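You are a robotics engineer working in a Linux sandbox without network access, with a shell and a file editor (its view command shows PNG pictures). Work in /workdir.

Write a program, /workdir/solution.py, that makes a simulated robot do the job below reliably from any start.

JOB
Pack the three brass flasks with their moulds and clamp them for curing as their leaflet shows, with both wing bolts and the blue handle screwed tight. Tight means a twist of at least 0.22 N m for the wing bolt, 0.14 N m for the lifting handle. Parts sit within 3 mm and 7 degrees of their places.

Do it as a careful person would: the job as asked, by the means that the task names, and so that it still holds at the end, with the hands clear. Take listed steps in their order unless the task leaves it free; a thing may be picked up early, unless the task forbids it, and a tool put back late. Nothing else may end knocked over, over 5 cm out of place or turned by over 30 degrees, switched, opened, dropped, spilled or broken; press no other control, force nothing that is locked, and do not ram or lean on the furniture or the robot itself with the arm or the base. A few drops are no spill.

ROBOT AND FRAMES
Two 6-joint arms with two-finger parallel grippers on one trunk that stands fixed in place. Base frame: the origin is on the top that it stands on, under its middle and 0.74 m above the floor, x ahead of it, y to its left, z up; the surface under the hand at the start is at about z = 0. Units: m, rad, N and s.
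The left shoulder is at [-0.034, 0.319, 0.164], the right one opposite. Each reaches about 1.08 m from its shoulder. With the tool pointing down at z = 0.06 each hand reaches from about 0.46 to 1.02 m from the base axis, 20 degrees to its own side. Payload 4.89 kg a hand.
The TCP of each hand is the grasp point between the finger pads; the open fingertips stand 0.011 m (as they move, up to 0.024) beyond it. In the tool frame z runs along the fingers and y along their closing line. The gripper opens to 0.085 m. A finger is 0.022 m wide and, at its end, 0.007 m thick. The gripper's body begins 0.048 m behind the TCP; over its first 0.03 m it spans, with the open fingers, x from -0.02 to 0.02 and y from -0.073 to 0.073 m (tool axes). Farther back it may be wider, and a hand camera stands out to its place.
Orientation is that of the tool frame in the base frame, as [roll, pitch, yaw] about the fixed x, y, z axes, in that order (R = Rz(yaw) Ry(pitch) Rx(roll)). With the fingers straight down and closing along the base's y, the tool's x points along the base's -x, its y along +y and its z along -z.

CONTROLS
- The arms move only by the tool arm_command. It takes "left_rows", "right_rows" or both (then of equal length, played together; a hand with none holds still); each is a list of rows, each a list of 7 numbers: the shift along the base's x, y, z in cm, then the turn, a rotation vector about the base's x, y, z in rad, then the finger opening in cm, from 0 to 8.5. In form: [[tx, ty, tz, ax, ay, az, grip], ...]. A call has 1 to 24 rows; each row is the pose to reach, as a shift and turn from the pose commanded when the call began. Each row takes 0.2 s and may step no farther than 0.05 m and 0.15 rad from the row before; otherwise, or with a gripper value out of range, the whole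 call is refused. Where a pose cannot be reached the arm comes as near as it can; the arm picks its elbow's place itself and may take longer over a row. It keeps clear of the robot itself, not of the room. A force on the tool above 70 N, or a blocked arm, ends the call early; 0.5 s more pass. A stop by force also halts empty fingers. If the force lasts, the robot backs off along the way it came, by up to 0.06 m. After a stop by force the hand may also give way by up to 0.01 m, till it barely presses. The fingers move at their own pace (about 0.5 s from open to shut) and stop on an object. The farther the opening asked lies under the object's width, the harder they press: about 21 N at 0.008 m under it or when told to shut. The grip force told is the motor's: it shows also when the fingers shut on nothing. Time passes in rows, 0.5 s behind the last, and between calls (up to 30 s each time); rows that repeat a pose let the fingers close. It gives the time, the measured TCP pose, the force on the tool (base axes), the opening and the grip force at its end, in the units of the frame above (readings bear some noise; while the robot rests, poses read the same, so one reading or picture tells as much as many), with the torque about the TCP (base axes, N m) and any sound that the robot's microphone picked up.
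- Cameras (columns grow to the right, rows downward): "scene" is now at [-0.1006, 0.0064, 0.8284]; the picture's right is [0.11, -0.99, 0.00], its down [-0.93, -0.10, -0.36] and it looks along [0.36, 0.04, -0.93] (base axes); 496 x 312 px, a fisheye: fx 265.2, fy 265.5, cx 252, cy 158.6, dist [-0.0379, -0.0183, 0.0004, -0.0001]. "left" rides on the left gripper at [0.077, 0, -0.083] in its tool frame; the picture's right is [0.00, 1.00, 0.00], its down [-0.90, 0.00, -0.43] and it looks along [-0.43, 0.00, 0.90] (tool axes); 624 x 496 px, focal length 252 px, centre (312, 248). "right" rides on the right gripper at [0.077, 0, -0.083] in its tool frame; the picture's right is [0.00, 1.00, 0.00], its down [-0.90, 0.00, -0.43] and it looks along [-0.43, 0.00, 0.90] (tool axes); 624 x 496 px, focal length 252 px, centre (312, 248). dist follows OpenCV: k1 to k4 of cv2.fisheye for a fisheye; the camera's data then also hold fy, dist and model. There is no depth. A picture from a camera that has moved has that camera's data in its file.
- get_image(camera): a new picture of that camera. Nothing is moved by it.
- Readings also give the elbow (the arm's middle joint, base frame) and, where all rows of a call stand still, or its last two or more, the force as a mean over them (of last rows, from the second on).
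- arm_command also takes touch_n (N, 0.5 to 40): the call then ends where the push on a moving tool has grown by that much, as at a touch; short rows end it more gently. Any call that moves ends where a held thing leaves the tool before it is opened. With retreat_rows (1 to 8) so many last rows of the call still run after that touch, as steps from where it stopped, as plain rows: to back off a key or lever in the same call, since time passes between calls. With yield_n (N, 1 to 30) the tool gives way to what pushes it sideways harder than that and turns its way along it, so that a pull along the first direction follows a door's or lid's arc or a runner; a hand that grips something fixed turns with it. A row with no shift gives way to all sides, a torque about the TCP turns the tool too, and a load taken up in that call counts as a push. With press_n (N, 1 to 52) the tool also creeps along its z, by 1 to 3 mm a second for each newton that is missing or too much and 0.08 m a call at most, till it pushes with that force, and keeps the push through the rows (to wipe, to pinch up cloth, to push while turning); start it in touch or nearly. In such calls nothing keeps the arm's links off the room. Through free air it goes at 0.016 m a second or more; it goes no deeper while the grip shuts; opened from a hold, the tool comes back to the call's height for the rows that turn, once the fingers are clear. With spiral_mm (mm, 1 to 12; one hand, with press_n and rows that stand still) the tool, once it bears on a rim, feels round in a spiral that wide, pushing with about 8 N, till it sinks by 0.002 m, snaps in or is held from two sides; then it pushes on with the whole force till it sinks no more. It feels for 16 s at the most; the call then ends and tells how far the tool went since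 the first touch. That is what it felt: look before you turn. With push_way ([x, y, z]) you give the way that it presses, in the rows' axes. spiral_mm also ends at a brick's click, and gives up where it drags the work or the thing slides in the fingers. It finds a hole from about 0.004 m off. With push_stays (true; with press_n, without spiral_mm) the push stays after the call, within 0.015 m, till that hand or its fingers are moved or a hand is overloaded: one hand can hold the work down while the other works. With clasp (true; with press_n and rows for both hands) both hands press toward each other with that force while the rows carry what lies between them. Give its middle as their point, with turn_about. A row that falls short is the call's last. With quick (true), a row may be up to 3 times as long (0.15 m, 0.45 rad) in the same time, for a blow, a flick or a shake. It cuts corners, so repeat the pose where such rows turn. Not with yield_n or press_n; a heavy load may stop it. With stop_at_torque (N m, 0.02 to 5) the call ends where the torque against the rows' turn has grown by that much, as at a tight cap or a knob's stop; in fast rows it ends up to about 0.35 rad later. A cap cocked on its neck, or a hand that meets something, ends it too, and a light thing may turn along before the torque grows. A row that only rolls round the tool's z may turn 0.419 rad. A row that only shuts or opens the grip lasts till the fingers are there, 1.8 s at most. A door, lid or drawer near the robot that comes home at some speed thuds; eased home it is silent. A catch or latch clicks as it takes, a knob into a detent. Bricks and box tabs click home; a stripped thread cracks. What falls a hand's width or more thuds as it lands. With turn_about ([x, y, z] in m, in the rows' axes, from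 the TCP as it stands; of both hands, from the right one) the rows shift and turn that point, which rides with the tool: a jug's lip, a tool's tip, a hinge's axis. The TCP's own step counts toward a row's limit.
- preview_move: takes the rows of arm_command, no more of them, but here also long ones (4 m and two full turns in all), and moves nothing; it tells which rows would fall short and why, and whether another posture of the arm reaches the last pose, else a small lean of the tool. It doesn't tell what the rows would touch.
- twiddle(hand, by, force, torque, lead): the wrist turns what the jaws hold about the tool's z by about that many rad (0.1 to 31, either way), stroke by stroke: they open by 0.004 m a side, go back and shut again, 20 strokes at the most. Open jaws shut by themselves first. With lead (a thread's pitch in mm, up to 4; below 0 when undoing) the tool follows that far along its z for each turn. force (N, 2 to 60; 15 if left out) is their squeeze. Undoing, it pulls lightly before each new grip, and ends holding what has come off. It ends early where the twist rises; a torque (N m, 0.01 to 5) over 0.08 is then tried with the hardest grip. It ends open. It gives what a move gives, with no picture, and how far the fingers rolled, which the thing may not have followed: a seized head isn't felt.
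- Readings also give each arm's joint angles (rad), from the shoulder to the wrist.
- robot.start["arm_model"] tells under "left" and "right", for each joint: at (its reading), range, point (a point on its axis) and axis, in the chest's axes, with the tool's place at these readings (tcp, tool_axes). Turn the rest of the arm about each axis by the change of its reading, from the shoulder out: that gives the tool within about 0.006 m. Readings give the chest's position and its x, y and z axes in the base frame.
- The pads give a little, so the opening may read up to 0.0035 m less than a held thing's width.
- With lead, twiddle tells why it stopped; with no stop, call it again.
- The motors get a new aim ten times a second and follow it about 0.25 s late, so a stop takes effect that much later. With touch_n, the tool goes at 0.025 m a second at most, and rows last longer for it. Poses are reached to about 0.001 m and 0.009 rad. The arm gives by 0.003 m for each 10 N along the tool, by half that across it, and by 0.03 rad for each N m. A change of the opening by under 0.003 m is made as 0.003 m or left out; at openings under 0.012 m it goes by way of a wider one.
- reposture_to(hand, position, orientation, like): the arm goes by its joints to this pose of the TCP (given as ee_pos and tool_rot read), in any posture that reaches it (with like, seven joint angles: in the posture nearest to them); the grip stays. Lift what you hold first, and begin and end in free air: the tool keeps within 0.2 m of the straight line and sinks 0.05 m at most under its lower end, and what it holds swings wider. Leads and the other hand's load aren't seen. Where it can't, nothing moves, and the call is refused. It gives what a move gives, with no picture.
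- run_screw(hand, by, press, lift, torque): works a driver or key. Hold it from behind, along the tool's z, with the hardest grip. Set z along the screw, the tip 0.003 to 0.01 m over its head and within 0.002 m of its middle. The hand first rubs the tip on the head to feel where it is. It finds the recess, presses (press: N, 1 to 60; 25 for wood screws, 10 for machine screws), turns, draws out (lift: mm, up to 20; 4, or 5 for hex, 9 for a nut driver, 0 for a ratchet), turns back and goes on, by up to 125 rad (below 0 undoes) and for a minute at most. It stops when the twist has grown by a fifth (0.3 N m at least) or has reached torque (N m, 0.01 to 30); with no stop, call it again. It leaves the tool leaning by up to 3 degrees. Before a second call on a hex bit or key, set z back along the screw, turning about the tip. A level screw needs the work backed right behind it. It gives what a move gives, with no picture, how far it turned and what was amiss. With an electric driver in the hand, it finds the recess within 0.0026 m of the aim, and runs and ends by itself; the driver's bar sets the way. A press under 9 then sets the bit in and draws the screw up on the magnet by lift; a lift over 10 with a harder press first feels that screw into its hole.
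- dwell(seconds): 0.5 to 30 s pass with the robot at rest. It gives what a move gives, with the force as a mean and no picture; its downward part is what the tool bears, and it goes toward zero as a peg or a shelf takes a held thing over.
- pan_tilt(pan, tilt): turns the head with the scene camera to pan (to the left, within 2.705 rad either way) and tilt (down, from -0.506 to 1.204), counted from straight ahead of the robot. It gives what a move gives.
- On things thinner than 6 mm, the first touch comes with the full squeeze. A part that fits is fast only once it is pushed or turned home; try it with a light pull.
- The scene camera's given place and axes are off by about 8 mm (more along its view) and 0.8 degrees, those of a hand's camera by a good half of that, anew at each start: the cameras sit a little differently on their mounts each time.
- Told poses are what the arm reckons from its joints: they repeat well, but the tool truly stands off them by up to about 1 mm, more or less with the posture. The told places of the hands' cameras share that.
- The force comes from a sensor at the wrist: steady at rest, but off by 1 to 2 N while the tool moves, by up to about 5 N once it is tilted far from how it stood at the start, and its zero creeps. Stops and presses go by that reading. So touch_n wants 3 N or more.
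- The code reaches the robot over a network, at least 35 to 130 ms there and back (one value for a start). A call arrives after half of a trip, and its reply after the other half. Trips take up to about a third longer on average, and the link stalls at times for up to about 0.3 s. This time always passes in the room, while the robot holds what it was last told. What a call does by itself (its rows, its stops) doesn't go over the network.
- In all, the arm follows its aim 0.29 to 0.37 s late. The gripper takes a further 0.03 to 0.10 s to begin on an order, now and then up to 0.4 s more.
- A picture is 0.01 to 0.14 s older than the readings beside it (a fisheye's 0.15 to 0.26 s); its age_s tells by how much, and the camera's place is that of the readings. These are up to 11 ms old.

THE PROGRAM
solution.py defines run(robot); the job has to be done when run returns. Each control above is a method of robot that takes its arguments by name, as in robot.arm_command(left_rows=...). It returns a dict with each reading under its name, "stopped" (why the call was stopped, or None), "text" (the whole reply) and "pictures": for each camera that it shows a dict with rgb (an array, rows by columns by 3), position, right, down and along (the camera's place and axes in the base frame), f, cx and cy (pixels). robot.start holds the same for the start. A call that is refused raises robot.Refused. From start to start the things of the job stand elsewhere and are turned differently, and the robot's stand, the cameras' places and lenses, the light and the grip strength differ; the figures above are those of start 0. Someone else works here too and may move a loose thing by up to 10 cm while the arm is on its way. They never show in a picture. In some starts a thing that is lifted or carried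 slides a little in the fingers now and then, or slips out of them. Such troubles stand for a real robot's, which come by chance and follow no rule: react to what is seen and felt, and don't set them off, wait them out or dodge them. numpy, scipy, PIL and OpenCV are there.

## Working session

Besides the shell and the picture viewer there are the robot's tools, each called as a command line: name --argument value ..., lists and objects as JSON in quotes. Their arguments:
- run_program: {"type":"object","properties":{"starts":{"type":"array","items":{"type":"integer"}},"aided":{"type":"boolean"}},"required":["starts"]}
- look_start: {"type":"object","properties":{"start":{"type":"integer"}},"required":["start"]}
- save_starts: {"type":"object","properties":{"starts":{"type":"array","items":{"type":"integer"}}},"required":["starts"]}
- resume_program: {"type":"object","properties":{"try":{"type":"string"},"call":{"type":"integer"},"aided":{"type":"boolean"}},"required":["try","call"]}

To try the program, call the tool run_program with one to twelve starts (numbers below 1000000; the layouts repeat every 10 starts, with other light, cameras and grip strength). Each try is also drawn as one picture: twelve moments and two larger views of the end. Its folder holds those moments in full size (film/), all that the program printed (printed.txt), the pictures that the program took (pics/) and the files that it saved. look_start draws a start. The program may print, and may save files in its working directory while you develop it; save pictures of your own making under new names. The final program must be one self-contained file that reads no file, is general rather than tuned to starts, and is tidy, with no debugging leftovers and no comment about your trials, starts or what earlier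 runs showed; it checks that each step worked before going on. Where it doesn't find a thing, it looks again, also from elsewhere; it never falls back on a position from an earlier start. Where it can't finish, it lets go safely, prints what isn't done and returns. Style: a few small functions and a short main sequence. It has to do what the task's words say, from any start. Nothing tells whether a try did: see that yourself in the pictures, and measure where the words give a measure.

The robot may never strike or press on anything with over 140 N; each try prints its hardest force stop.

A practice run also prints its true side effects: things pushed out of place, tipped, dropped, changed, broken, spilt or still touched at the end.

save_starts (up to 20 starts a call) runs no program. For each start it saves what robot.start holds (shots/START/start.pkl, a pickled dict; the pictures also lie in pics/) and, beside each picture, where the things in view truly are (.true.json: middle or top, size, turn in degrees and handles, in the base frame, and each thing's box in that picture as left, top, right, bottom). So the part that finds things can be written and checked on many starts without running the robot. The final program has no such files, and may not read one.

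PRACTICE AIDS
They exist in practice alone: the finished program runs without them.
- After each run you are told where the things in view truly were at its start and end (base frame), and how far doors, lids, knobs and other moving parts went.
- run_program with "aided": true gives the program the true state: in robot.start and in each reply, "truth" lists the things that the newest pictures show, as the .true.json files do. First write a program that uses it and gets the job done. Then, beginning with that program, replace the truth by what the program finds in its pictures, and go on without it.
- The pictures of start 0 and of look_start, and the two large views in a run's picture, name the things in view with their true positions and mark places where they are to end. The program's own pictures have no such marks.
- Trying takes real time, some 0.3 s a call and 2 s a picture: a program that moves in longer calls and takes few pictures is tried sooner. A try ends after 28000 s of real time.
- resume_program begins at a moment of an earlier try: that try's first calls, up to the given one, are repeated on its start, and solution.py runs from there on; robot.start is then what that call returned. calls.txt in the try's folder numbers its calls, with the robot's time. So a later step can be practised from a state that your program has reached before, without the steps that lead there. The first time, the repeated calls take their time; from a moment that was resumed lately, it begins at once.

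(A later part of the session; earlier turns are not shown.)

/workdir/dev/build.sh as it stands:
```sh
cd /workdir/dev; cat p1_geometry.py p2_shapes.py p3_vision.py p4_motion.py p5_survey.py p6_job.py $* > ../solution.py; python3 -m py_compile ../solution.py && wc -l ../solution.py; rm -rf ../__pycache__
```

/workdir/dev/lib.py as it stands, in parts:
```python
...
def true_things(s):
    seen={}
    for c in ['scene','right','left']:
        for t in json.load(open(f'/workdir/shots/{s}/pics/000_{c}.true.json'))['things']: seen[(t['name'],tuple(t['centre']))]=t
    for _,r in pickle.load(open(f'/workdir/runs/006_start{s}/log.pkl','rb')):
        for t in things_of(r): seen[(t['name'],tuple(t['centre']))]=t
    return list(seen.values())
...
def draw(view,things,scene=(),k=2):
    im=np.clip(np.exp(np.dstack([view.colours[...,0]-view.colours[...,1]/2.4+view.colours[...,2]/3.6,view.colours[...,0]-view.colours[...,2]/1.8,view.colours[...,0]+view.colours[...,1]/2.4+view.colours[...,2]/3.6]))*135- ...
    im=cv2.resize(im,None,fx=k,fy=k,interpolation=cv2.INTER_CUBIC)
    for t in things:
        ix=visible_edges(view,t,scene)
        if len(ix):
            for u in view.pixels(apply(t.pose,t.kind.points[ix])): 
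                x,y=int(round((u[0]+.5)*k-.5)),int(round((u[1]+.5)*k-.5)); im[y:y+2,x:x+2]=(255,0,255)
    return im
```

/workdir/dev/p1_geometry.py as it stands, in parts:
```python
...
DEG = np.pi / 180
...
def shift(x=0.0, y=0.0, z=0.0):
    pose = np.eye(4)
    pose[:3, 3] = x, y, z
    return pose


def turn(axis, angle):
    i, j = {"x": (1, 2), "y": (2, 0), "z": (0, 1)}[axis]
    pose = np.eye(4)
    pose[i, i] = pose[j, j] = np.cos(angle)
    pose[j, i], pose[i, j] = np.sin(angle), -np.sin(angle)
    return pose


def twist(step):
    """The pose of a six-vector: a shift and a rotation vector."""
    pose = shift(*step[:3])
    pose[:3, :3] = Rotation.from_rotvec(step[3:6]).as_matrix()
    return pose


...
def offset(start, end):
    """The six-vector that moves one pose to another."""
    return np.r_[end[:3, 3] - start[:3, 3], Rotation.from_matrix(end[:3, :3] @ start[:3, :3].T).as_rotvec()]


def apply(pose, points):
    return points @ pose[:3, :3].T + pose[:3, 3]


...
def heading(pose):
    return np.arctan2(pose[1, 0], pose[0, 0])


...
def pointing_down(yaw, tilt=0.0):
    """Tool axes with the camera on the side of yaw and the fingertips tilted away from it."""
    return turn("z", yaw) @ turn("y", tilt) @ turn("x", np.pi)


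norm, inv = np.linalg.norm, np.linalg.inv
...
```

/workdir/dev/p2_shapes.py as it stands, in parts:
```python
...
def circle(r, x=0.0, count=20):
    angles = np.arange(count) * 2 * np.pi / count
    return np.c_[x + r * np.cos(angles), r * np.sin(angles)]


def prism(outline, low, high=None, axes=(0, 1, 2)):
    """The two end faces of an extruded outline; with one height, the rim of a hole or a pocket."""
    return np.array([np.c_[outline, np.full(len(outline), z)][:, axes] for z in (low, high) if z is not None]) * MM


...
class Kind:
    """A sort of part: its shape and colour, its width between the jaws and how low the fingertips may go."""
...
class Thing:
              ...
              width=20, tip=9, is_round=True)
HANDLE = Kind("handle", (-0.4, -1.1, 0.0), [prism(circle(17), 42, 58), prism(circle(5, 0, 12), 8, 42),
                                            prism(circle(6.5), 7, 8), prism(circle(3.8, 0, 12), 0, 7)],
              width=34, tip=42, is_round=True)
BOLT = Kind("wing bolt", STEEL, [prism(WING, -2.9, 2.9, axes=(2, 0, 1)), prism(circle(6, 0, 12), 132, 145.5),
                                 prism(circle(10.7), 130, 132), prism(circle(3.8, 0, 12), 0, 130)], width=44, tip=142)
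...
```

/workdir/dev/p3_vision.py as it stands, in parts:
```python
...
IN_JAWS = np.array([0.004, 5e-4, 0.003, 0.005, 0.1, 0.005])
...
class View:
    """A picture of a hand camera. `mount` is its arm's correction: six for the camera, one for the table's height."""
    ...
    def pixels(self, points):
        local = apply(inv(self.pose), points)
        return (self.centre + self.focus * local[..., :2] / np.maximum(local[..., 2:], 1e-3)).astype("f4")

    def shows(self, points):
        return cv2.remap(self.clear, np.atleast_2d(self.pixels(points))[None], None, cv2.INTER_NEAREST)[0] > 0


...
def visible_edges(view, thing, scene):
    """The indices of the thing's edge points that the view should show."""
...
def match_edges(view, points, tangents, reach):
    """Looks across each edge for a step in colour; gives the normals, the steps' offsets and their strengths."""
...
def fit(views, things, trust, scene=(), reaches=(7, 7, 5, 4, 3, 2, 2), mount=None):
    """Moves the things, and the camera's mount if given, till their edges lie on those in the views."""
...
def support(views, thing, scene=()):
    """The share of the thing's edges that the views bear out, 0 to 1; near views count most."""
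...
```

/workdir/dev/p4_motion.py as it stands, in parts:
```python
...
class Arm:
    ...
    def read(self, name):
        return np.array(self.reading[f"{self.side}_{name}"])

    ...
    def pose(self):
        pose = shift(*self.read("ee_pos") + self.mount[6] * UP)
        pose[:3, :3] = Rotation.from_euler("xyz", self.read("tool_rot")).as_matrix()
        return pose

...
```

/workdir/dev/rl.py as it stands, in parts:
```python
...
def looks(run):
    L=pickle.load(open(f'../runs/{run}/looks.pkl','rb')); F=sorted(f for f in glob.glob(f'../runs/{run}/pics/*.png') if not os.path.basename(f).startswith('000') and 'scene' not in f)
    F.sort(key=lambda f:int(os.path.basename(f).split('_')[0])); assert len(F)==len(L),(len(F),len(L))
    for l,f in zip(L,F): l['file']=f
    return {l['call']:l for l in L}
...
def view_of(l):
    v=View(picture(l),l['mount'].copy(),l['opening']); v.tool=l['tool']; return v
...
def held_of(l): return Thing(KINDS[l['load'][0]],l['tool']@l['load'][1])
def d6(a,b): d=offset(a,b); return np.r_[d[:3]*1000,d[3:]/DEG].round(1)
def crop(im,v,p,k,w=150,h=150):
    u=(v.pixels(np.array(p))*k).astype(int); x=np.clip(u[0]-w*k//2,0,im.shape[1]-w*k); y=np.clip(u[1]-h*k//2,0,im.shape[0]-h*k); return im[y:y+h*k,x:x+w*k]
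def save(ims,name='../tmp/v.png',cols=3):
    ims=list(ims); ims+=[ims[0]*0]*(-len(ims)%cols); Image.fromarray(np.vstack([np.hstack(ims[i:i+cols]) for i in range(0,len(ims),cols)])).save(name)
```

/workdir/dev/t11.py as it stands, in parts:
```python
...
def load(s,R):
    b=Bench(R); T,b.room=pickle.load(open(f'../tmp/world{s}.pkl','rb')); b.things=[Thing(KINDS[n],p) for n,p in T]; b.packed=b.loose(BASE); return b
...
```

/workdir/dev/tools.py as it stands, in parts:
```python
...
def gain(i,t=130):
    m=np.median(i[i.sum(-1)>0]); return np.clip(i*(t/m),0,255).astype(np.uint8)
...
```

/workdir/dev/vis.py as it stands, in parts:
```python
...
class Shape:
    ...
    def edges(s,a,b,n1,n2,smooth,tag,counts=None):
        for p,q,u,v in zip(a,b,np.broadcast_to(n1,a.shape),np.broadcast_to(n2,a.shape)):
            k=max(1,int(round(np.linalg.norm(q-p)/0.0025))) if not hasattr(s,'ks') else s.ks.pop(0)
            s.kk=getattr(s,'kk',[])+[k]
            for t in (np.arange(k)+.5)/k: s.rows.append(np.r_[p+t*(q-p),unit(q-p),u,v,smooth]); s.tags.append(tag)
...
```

View /workdir/tmp/v.png

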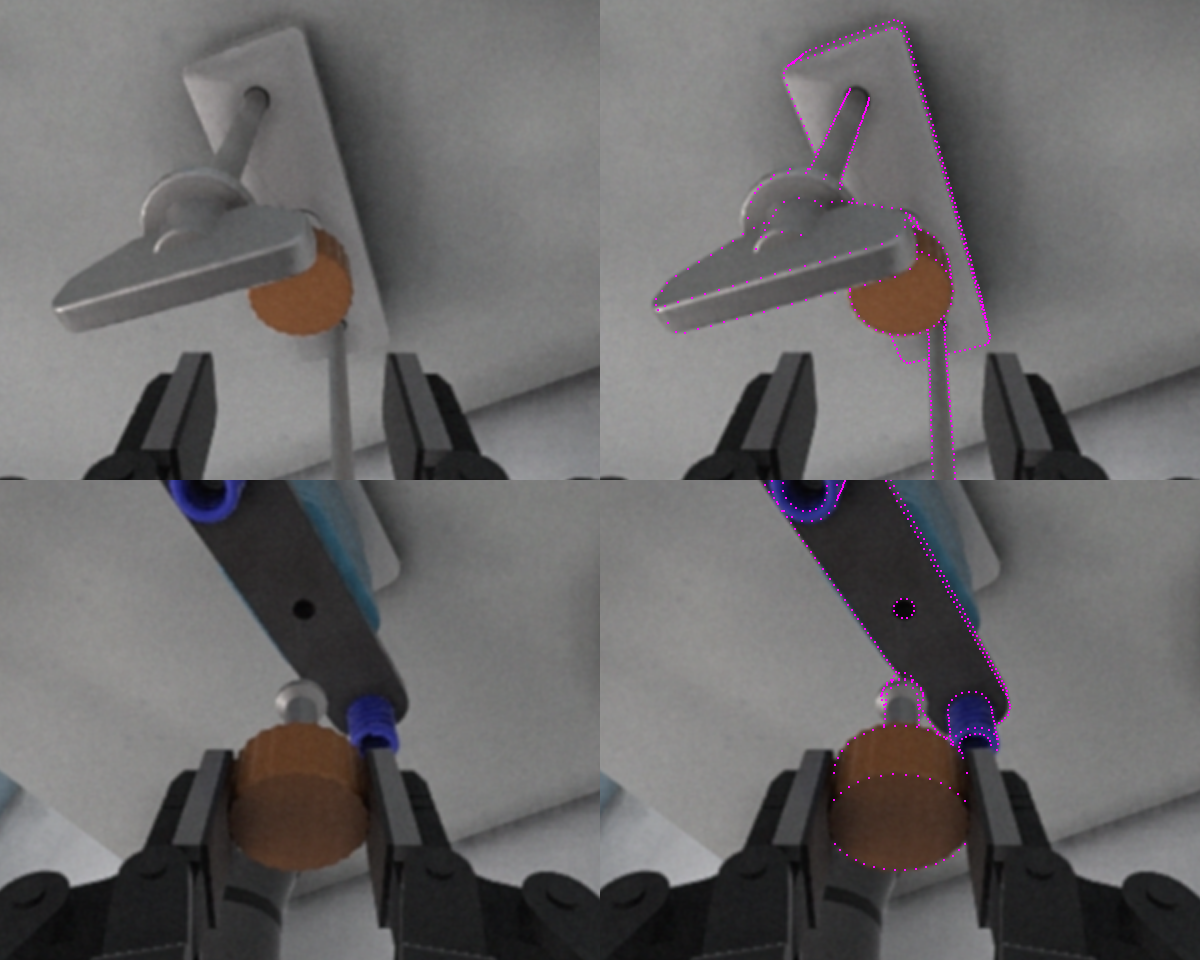

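```bash
cd /workdir/dev; python3 - <<'EOF'
import re
s=open('lib.py').read()
s=s.replace("[view.colours[...,0]-view.colours[...,1]/2.4+view.colours[...,2]/3.6,view.colours[...,0]-view.colours[...,2]/1.8,view.colours[...,0]+view.colours[...,1]/2.4+view.colours[...,2]/3.6]","[view.colours[...,0]+view.colours[...,1]/2.4+view.colours[...,2]/3.6,view.colours[...,0]-view.colours[...,2]/1.8,view.colours[...,0]-view.colours[...,1]/2.4+view.colours[...,2]/3.6]")
open('lib.py','w').write(s)
EOF
ls ../runs | tr '\n' ' '; ls ../runs/00[789]*/pics ../runs/01[01]*/pics | grep -v json | tr '\n' ' '; cat > t17.py <<'EOF'
from rl import *
L=looks('012_start8'); ims=[]
for c in [300]+[c for c in L if 317<c<375]:
    l=L[c]; v=view_of(l)
    p=held_of(l).place+[0,0,.025] if l['load'] else np.array([.409,-.073,.03])
    if norm(v.pose[:3,3]-p)<.3 and v.shows(p)[0] or l['load']: ims.append(crop(draw(v,[],k=5),v,p,5,80,100)); print(c,norm(v.pose[:3,3]-p))
save(ims[:6],cols=3)
EOF
python3 t17.py
```

```text
002_start1 003_start0 004_start0 005_start0 006_start0 006_start1 006_start2 006_start3 006_start4 006_start5 006_start6 006_start7 006_start8 006_start9 007_start0 008_start0 009_start0 010_start0 011_start0 012_start0 012_start2 012_start6 012_start8 013_start0 014_start6 015_start0 ../runs/007_start0/pics: 000_left.png 000_right.png 000_scene.png 007_left.png 016_left.png 019_left.png 023_left.png 028_left.png 036_left.png 040_left.png 043_left.png 048_left.png 057_left.png 060_left.png 064_left.png 068_left.png 077_left.png 080_left.png 084_left.png 088_left.png 097_left.png 100_left.png 104_left.png 108_left.png 117_left.png 121_left.png 124_left.png 129_left.png 137_left.png 140_left.png 143_left.png 148_left.png 156_left.png 160_left.png 163_left.png 167_left.png 175_left.png 179_left.png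 182_left.png 186_left.png 194_left.png 197_left.png 201_left.png 205_left.png 213_left.png 216_left.png 219_left.png 224_left.png 231_left.png 235_left.png 238_left.png  ../runs/008_start0/pics: 247_left.png 251_left.png 259_left.png 262_left.png 265_left.png 270_left.png 277_left.png 280_left.png 284_left.png 288_left.png 296_left.png 299_left.png 302_left.png 305_left.png 307_left.png 314_left.png 317_left.png 319_left.png  ../runs/009_start0/pics: 322_left.png 325_left.png 328_left.png 330_left.png 333_left.png 338_left.png 342_left.png 344_left.png 346_left.png 349_left.png 352_left.png 355_left.png 357_left.png 359_left.png  ../runs/010_start0/pics: 328_left.png 349_left.png  ../runs/011_start0/pics: 326_left.png 331_left.png 336_left.png 338_left.png 341_left.png 345_left.png 351_left.png 355_left.png 357_left.png 360_left.png 419_left.png 436_left.png 489_left.png 506_left.png 553_left.png 300 0.14603490507137218
338 0.27392098265543346
```

```bash
cd /workdir/dev; cat > t17.py <<'EOF'
from rl import *
L=looks('012_start8'); ims=[]
def z(f,u,k=5,w=80,h=110):
    im=np.array(Image.open(f).convert('RGB')); x,y=int(u[0])-w//2,int(u[1])-h//2
    return cv2.resize(gain(im[max(y,0):max(y,0)+h,max(x,0):max(x,0)+w]) if 0 else im[max(y,0):max(y,0)+h,max(x,0):max(x,0)+w],None,fx=k,fy=k,interpolation=cv2.INTER_CUBIC)
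l=L[300]; v=view_of(l); ims.append(z(l['file'],v.pixels(held_of(l).place+[0,0,.025])))
l=L[338]; v=view_of(l); ims.append(z(l['file'],v.pixels(np.array([.409,-.073,.03]))))
ims.append(z('../runs/008_start0/pics/314_left.png',(312,300)))
save(ims,cols=3)
a=np.array(Image.open('../tmp/v.png')); b=np.hstack([cv2.resize(np.array(Image.open(f).convert('RGB')),(400,318)) for f in('../runs/008_start0/pics/317_left.png','../runs/009_start0/pics/322_left.png','../runs/011_start0/pics/338_left.png')]); Image.fromarray(np.vstack([a,b])).save('../tmp/v.png')
EOF
python3 t17.py
```

```text
(no output)
```

View /workdir/tmp/v.png

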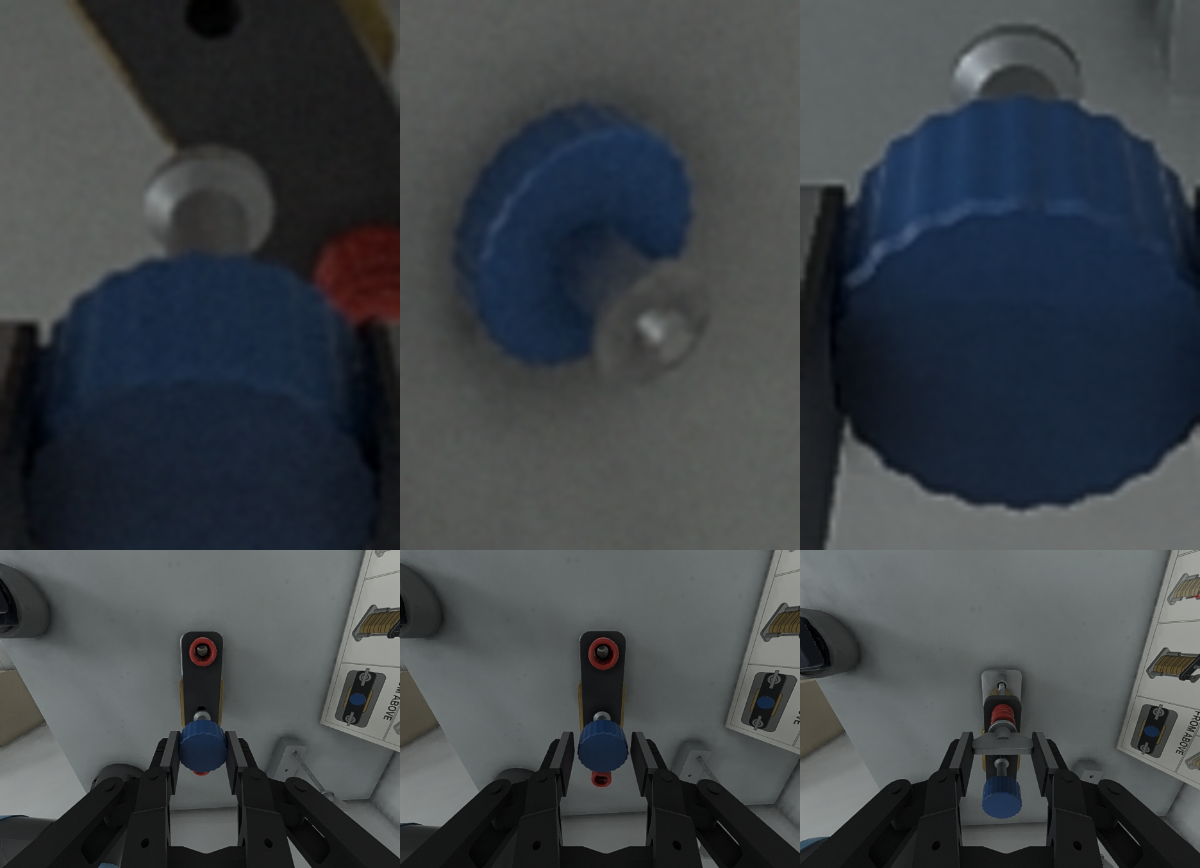

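```bash
cd /workdir/dev; cat > t18.py <<'EOF'
from rl import *
from scipy.optimize import minimize
M=pickle.load(open('../tmp/mounts.pkl','rb')); m0=M[0] if not isinstance(M[0],dict) else M[0]['left']; print(np.array(m0)*1000)
CAM=shift(0.0768,0,-0.0831)@turn('y',-.4443)@turn('z',np.pi/2)
def V(f,op):
    p=json.load(open(f[:-3]+'json')); p['rgb']=np.array(Image.open(f).convert('RGB')); v=View(p,np.array(m0),op); v.tool=shift(z=v.mount[6])@v.told@inv(CAM); return v
def mk(x):
    r,z0,z1,rs,rc,c0,c1=x
    return Kind('h',(0,0,0),[prism(circle(r),z0,z1),prism(circle(rs,0,12),c1,z0),prism(circle(rc),c0,c1),prism(circle(3.8,0,12),0,c0)],width=34,tip=42)
x0=np.array([17,42,58,5,6.5,7,8.])
D=[]
for f,op,guess in(('008_start0/pics/314',.034,None),('008_start0/pics/317',.034,None),('011_start0/pics/338',.044,(.288,-.143,.1482)),('011_start0/pics/341',.044,(.288,-.143,.1482)),('011_start0/pics/331',.085,(.288,-.143,.1482)),('011_start0/pics/489',.085,(.288,-.143,.1482))):
    v=V('../runs/'+f+'_left.png',op); P=shift(*guess) if guess else shift(*v.tool[:3,3]-[0,0,.062]); 
    t=Thing(mk(x0),P); fit([v],[t],np.array([.005,.005,1e-5 if guess else .01,1e-4,1e-4,1e-4]),reaches=(12,9,7,7,5,4,3,2,2)); print(f,t.place,v.tool[:3,3],support([v],t)); D.append((v,t,guess))
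save([crop(draw(v,[t],[t],k=4),v,t.place+[0,0,.035],4,100,110) for v,t,g in D])
pickle.dump(D,open('../tmp/h.pkl','wb')) if 0 else 0
EOF
python3 t18.py
```

```text
[-1.7293  0.403   5.6968  4.2144  1.9169 -1.3046  0.9813]
008_start0/pics/314 [ 0.4067 -0.3408  0.1871] [ 0.406  -0.3409  0.2532] 0.5476883075280238
008_start0/pics/317 [ 0.2885 -0.1417  0.169 ] [ 0.2881 -0.1434  0.2339] 0.6579715307544517
011_start0/pics/338 [ 0.2878 -0.1474  0.1482] [ 0.2931 -0.0841  0.2225] 0.45815547716947325
011_start0/pics/341 [ 0.2876 -0.1458  0.1482] [ 0.2931 -0.0837  0.242 ] 0.4339862368977479
011_start0/pics/331 [ 0.2836 -0.1425  0.1482] [ 0.4242 -0.2295  0.2295] 0.6253961935427915
011_start0/pics/489 [ 0.2849 -0.147   0.1482] [ 0.2915 -0.0839  0.2158] 0.5035851324795501
```

View /workdir/tmp/v.png

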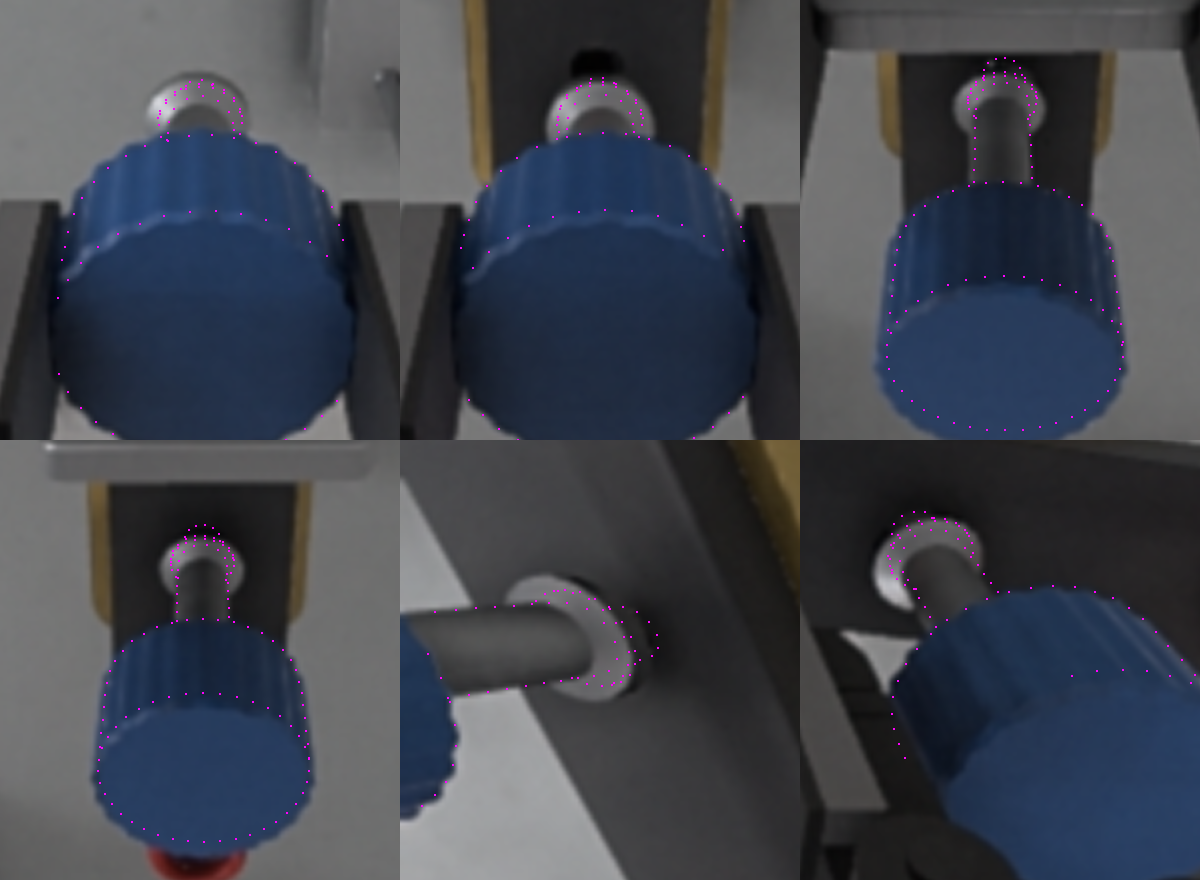

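```bash
cd /workdir/dev; cat >> t18.py <<'EOF'
T={t['name']:t for s in range(10) for t in true_things(s)}
for n in T:
    if n[:4] in('lift','wing','bolt','clam'): print(T[n])
L=looks('012_start8')
for c in (300,305):
    v=view_of(L[c]); t=held_of(L[c]); D.append((v,t,'hand'))
x=np.array([17.2,42,59.5,5,8,7,8.])
TR=lambda g: IN_JAWS if g=='hand' else np.array([.005,.005,1e-5 if g else .01,1e-4,1e-4,1e-4])
def res(x,st):
    out=[]
    K=mk(x)
    for (v,t,g),(ix,px,ac,w) in zip(D,st): out.append(((v.pixels(apply(t.pose,K.points[ix]))-px)*ac).sum(1)*w)
    return np.concatenate(out)
class FK(Kind): pass
def mk(x,base=np.array([17.2,42,59.5,5,8,7,8.])):
    def pr(x):
        r,z0,z1,rs,rc,c0,c1=x
        return [prism(circle(r,0,40)[::2],z0,z1),prism(circle(rs,0,12),11,z0),prism(circle(rc),c0,c1)]
    return Kind('h',(0,0,0),pr(x),width=34,tip=42)
from scipy.optimize import least_squares
for it in range(8):
    K=mk(x); st=[]
    for v,t,g in D:
        t.kind=K; fit([v],[t],TR(g),reaches=(5,4,3,3) if it<4 else (3,2,2)); ix=visible_edges(v,t,[]); own=K.edges[ix]; pts=apply(t.pose,own[:,:3])
        ac,off,s=match_edges(v,pts,own[:,3:6]@t.pose[:3,:3].T,4 if it<4 else 2); st.append((ix,v.pixels(pts)+ac*off[:,None],ac,np.sqrt(s**2/(s**2+.05**2))))
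    # points move smoothly with the dimensions
    def pts(x,own):
        p=own.copy()*1000; r=np.hypot(p[:,0],p[:,1]); z=p[:,2]; knob=r>12; col=(r>6.5)&~knob; stem=~knob&~col
        k=np.where(knob,x[0]/X[0],np.where(col,x[4]/X[4],x[3]/X[3])); p[:,:2]*=k[:,None]
        p[:,2]=np.where(knob,np.interp(z,X[1:3],x[1:3]),np.where(col,np.interp(z,X[5:7],x[5:7]),z)); return p/1000
    X=x.copy()
    def res(y):
        out=[(y[:7]-X)*.3]
        for j,((v,t,g),(ix,px,ac,w)) in enumerate(zip(D,st)):
            d=y[7+6*j:13+6*j]; P=t.pose@twist(d*1e-3*[1,1,1,10,10,10]); out+=[((v.pixels(apply(P,pts(y[:7],K.points[ix]))).astype(float)-px)*ac).sum(1)*w,d*1e-3*[1,1,1,10,10,10]/TR(g)]
        return np.concatenate(out)
    y=least_squares(res,np.r_[x,np.zeros(6*len(D))]+1e-9,loss='cauchy',f_scale=1,diff_step=None,jac=lambda y:np.array([(res(y+.1*e)-res(y))/.1 for e in np.eye(len(y))]).T,max_nfev=6).x; x=y[:7]; x[6]=max(x[6],x[5]+.3)
    for j,(v,t,g) in enumerate(D): t.pose=t.pose@twist(y[7+6*j:13+6*j]*1e-3*[1,1,1,10,10,10])
    print(x.round(2),[round(support([v],t),2) for v,t,g in D])
for v,t,g in D: print(t.place,(offset(np.eye(4),turn('z',-heading(t.pose))@t.pose)[3:5]/DEG).round(1))
print(d6(np.eye(4),inv(held_of(L[300]).pose)@D[-2][1].pose))
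save([crop(draw(v,[t],[t],k=3),v,t.place+[0,0,.035],3,100,130) for v,t,g in D],cols=4)
EOF
python3 t18.py | tail -24
```

```text
008_start0/pics/314 [ 0.4067 -0.3408  0.1871] [ 0.406  -0.3409  0.2532] 0.5476883075280238
008_start0/pics/317 [ 0.2885 -0.1417  0.169 ] [ 0.2881 -0.1434  0.2339] 0.6579715307544517
011_start0/pics/338 [ 0.2878 -0.1474  0.1482] [ 0.2931 -0.0841  0.2225] 0.45815547716947325
011_start0/pics/341 [ 0.2876 -0.1458  0.1482] [ 0.2931 -0.0837  0.242 ] 0.4339862368977479
011_start0/pics/331 [ 0.2836 -0.1425  0.1482] [ 0.4242 -0.2295  0.2295] 0.6253961935427915
011_start0/pics/489 [ 0.2849 -0.147   0.1482] [ 0.2915 -0.0839  0.2158] 0.5035851324795501
{'name': 'clamp spring', 'centre': [0.453, -0.031, 0.013], 'size': [0.021, 0.021, 0.026], 'yaw': -62.0, 'tilt': 0, 'foot_top_z': [0.0, 0.026]}
[17.68 41.65 59.24  5.17  8.54  8.18  8.48] [np.float64(0.63), np.float64(0.59), np.float64(0.57), np.float64(0.63), np.float64(0.44), np.float64(0.49), np.float64(0.57), np.float64(0.56)]
[17.78 41.74 59.17  5.19  8.61  8.34  8.64] [np.float64(0.81), np.float64(0.81), np.float64(0.81), np.float64(0.79), np.float64(0.91), np.float64(0.66), np.float64(0.69), np.float64(0.77)]
[17.81 41.77 59.15  5.2   8.61  8.38  8.68] [np.float64(0.84), np.float64(0.84), np.float64(0.84), np.float64(0.8), np.float64(0.89), np.float64(0.66), np.float64(0.67), np.float64(0.75)]
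[17.82 41.79 59.15  5.2   8.61  8.39  8.69] [np.float64(0.84), np.float64(0.84), np.float64(0.85), np.float64(0.81), np.float64(0.89), np.float64(0.65), np.float64(0.64), np.float64(0.75)]
[17.81 41.86 59.18  5.19  8.6   8.55  8.85] [np.float64(0.85), np.float64(0.84), np.float64(0.85), np.float64(0.81), np.float64(0.87), np.float64(0.66), np.float64(0.66), np.float64(0.75)]
[17.8  41.9  59.19  5.18  8.59  8.57  8.87] [np.float64(0.86), np.float64(0.84), np.float64(0.85), np.float64(0.81), np.float64(0.89), np.float64(0.66), np.float64(0.68), np.float64(0.74)]
[17.81 41.93 59.18  5.19  8.6   8.58  8.88] [np.float64(0.85), np.float64(0.84), np.float64(0.85), np.float64(0.81), np.float64(0.9), np.float64(0.66), np.float64(0.72), np.float64(0.74)]
[17.81 41.96 59.19  5.18  8.6   8.6   8.9 ] [np.float64(0.85), np.float64(0.85), np.float64(0.85), np.float64(0.81), np.float64(0.9), np.float64(0.66), np.float64(0.74), np.float64(0.74)]
[ 0.4059 -0.3436  0.1822] [-0. -0.]
[ 0.2883 -0.1457  0.1633] [-0. -0.]
[ 0.2873 -0.1484  0.1482] [-0. -0.]
[ 0.2875 -0.1468  0.1482] [-0.  0.]
[ 0.2826 -0.1424  0.1482] [-0. -0.]
[ 0.2837 -0.1468  0.1482] [0. 0.]
[ 0.3107 -0.1607  0.2033] [-1.2 -0.2]
[ 0.3082 -0.164   0.201 ] [-0.7  0.6]
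[-4.  -0.5 -3.9 -0.9 -0.2  0. ]
```

View /workdir/tmp/v.png

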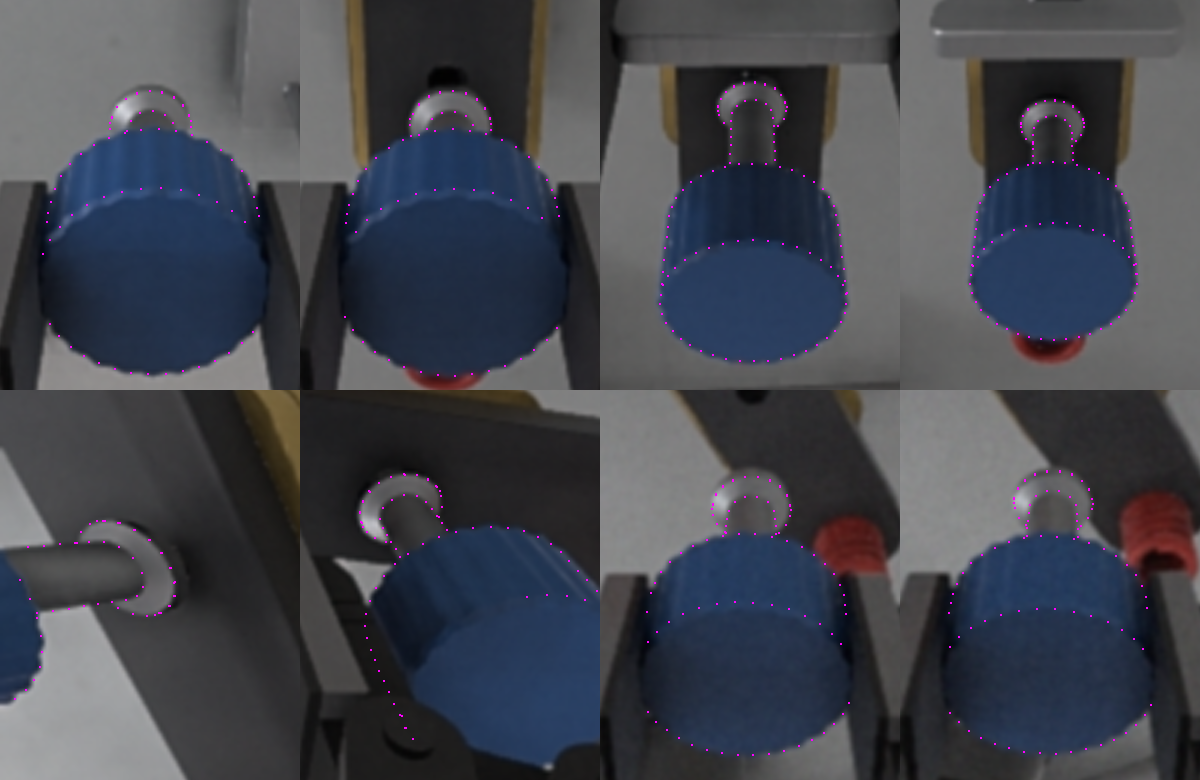

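```bash
cd /workdir/dev; python3 - <<'EOF'
s=open('p2_shapes.py').read()
a=s.index('HANDLE = Kind'); b=s.index('BOLT = Kind')
s=s[:a]+'''HANDLE = Kind("handle", (-0.4, -1.1, 0.0), [prism(circle(17.2), 41.3, 58), prism(circle(5, 0, 12), 11.5, 41.3),
                                            prism(circle(8.3), 7.5, 9.1), prism(circle(3.8, 0, 12), 0, 7.5)],
              width=34, tip=42, is_round=True)
'''+s[b:]
open('p2_shapes.py','w').write(s)
EOF
cat > t19.py <<'EOF'
from rl import *
M=pickle.load(open('../tmp/mounts.pkl','rb')); m0=M[0]
CAM=shift(0.0768,0,-0.0831)@turn('y',-.4443)@turn('z',np.pi/2)
def V(f,op):
    p=json.load(open(f[:-3]+'json')); p['rgb']=np.array(Image.open(f).convert('RGB')); v=View(p,np.array(m0),op); v.tool=shift(z=v.mount[6])@v.told@inv(CAM); return v
L=looks('012_start8')
for c in (300,305,310):
    v=view_of(L[c]); v.tool=shift(z=v.mount[6])@v.told@inv(CAM); P=v.tool@L[300]['load'][1]; t=Thing(HANDLE,P); fit([v],[t],IN_JAWS); print(c,d6(np.eye(4),inv(P)@t.pose),'%.2f'%support([v],t))
for f in('008_start0/pics/314','008_start0/pics/317'):
    v=V('../runs/'+f+'_left.png',.034); P=v.tool@inv(pointing_down(0))@shift(z=-.064); t=Thing(HANDLE,P); fit([v],[t],IN_JAWS); print(f,d6(np.eye(4),inv(P)@t.pose),'%.2f'%support([v],t))
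ims=[]
for n in (333,338,342,344,346,349,352,355):
    v=V(f'../runs/009_start0/pics/{n}_left.png',.044); print(n,v.tool[:3,3],d6(pointing_down(0),v.tool)[3:])
    ims.append(cv2.resize(draw(v,[],k=1),(312,248)))
save(ims,cols=4)
EOF
python3 t19.py
```

```text
300 [-0.3 -0.2  1.  -0.2 -1.2  0. ] 0.65
305 [-0.3 -0.1  0.8 -0.2 -1.6 -0. ] 0.66
310 [-0.1 -0.1  1.  -0.1 -1.7 -0. ] 0.67
008_start0/pics/314 [ 0.4 -0.4 -3.2  0.  -1.6 -0. ] 0.68
008_start0/pics/317 [ 0.2 -0.3 -2.5 -0.  -0.3  0. ] 0.78
333 [ 0.4742 -0.3192  0.2096] [ 0.   0.1 79.5]
338 [ 0.4245 -0.2291  0.2299] [ 0.   0.1 79. ]
342 [ 0.2926 -0.0831  0.3558] [ 0.1 -0.1 85.3]
344 [ 0.2937 -0.0823  0.2234] [ 0.1 -0.3 85.3]
346 [ 0.293  -0.0836  0.2236] [ 0.1 -0.3 85.3]
349 [ 0.2933 -0.0831  0.221 ] [ -0.5  -0.7 -24.2]
352 [ 0.2941 -0.0835  0.2177] [ -0.2  -0.1 -24.2]
355 [ 0.2938 -0.0827  0.2161] [ -0.5   0.2 150.8]
```

View /workdir/tmp/v.png

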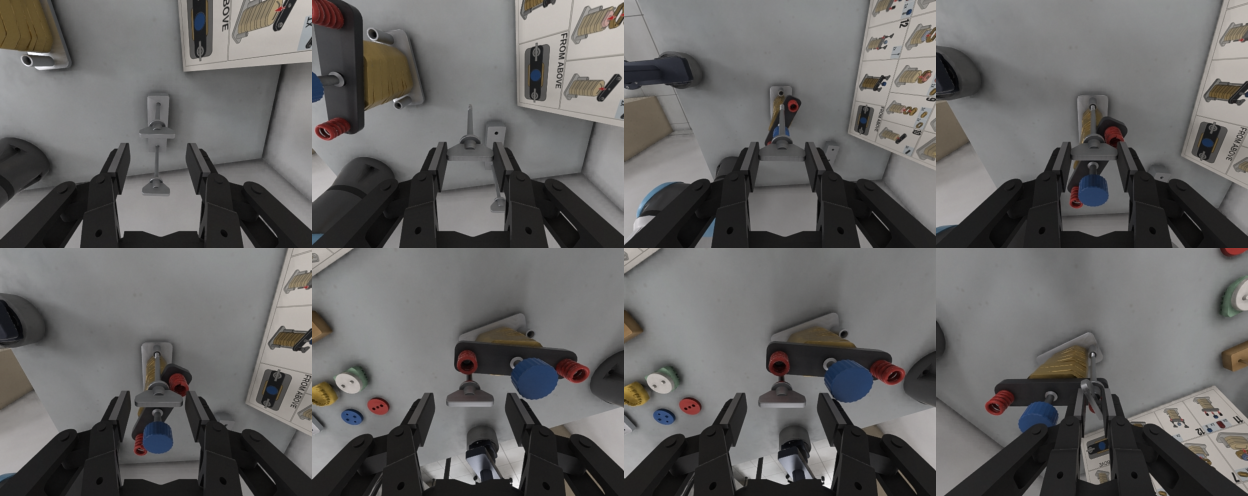

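```bash
cd /workdir/dev; cat > t20.py <<'EOF'
exec(open('t19.py').read().split("L=looks")[0])
ims=[]
for f,op in(('009_start0/pics/338',.044),('009_start0/pics/342',.044),('011_start0/pics/331',.044),('011_start0/pics/336',.044),('011_start0/pics/351',.044),('011_start0/pics/355',.044)):
    v=V('../runs/'+f+'_left.png',op)
    for dp in (0,3,-3):
        P=v.tool@inv(pointing_down(0))@shift(z=-.1645); t=Thing(BOLT,P@shift(z=.15)@turn('y',dp*DEG)@shift(z=-.15)); fit([v],[t],IN_JAWS); print(f,dp,d6(np.eye(4),inv(P)@t.pose),'%.2f'%support([v],t),t.place)
        if dp==0: ims.append(crop(draw(v,[t],[t],k=3),v,t.place+[0,0,.1],3,130,150))
save(ims,cols=3)
EOF
python3 t20.py
```

```text
009_start0/pics/338 0 [-0.8 -2.4 -1.  -0.8 -0.6 -0. ] 0.78 [ 0.4265 -0.2305  0.0644]
009_start0/pics/338 3 [-4.3 -2.5 -0.8 -0.8  0.8 -0.1] 0.77 [ 0.4259 -0.234   0.0646]
009_start0/pics/338 -3 [-0.5 -2.4 -0.5 -0.7 -0.5 -0. ] 0.80 [ 0.4266 -0.2302  0.0649]
009_start0/pics/342 0 [ 1.1 -2.1  0.5 -0.7 -0.8 -0.1] 0.74 [ 0.2949 -0.0818  0.1918]
009_start0/pics/342 3 [ 0.9 -2.1 -0.2 -0.7 -0.9 -0.1] 0.74 [ 0.2949 -0.082   0.1911]
009_start0/pics/342 -3 [ 7.4 -2.  -1.  -0.6 -3.8 -0.1] 0.74 [ 0.2953 -0.0755  0.1903]
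011_start0/pics/331 0 [-0.9 -2.9 -0.5 -0.9 -0.4 -0. ] 0.77 [ 0.426  -0.2309  0.0645]
011_start0/pics/331 3 [-7.6 -2.8  0.8 -0.9  2.5 -0. ] 0.74 [ 0.4247 -0.2374  0.0658]
011_start0/pics/331 -3 [-0.3 -2.9 -0.1 -0.9 -0.5  0. ] 0.79 [ 0.4261 -0.2303  0.0649]
011_start0/pics/336 0 [ 1.3 -2.4  0.  -0.7 -1.  -0.1] 0.79 [ 0.2947 -0.0826  0.1908]
011_start0/pics/336 3 [ 1.2 -2.4 -0.1 -0.7 -1.  -0.1] 0.79 [ 0.2947 -0.0827  0.1907]
011_start0/pics/336 -3 [ 5.7 -2.4 -0.6 -0.7 -3.  -0.1] 0.77 [ 0.2951 -0.0782  0.1902]
011_start0/pics/351 0 [ 27.8  -0.9  -4.3  -0.3 -12.5   0. ] 0.41 [ 0.3999 -0.3629  0.0599]
011_start0/pics/351 3 [ 23.1  -0.8  -5.3  -0.3 -10.6  -0. ] 0.45 [ 0.3989 -0.3676  0.0605]
011_start0/pics/351 -3 [ 34.5  -1.2  -0.2  -0.5 -13.8  -0.1] 0.48 [ 0.4017 -0.3555  0.0614]
011_start0/pics/355 0 [22.1 -0.5 -2.6 -0.2 -9.5  0. ] 0.38 [ 0.2806 -0.2384  0.1895]
011_start0/pics/355 3 [17.1 -0.4 -4.  -0.2 -7.7  0. ] 0.35 [ 0.2801 -0.2436  0.1899]
011_start0/pics/355 -3 [ 34.4  -1.3  -1.2  -0.5 -14.1  -0. ] 0.48 [ 0.2824 -0.2265  0.1867]
```

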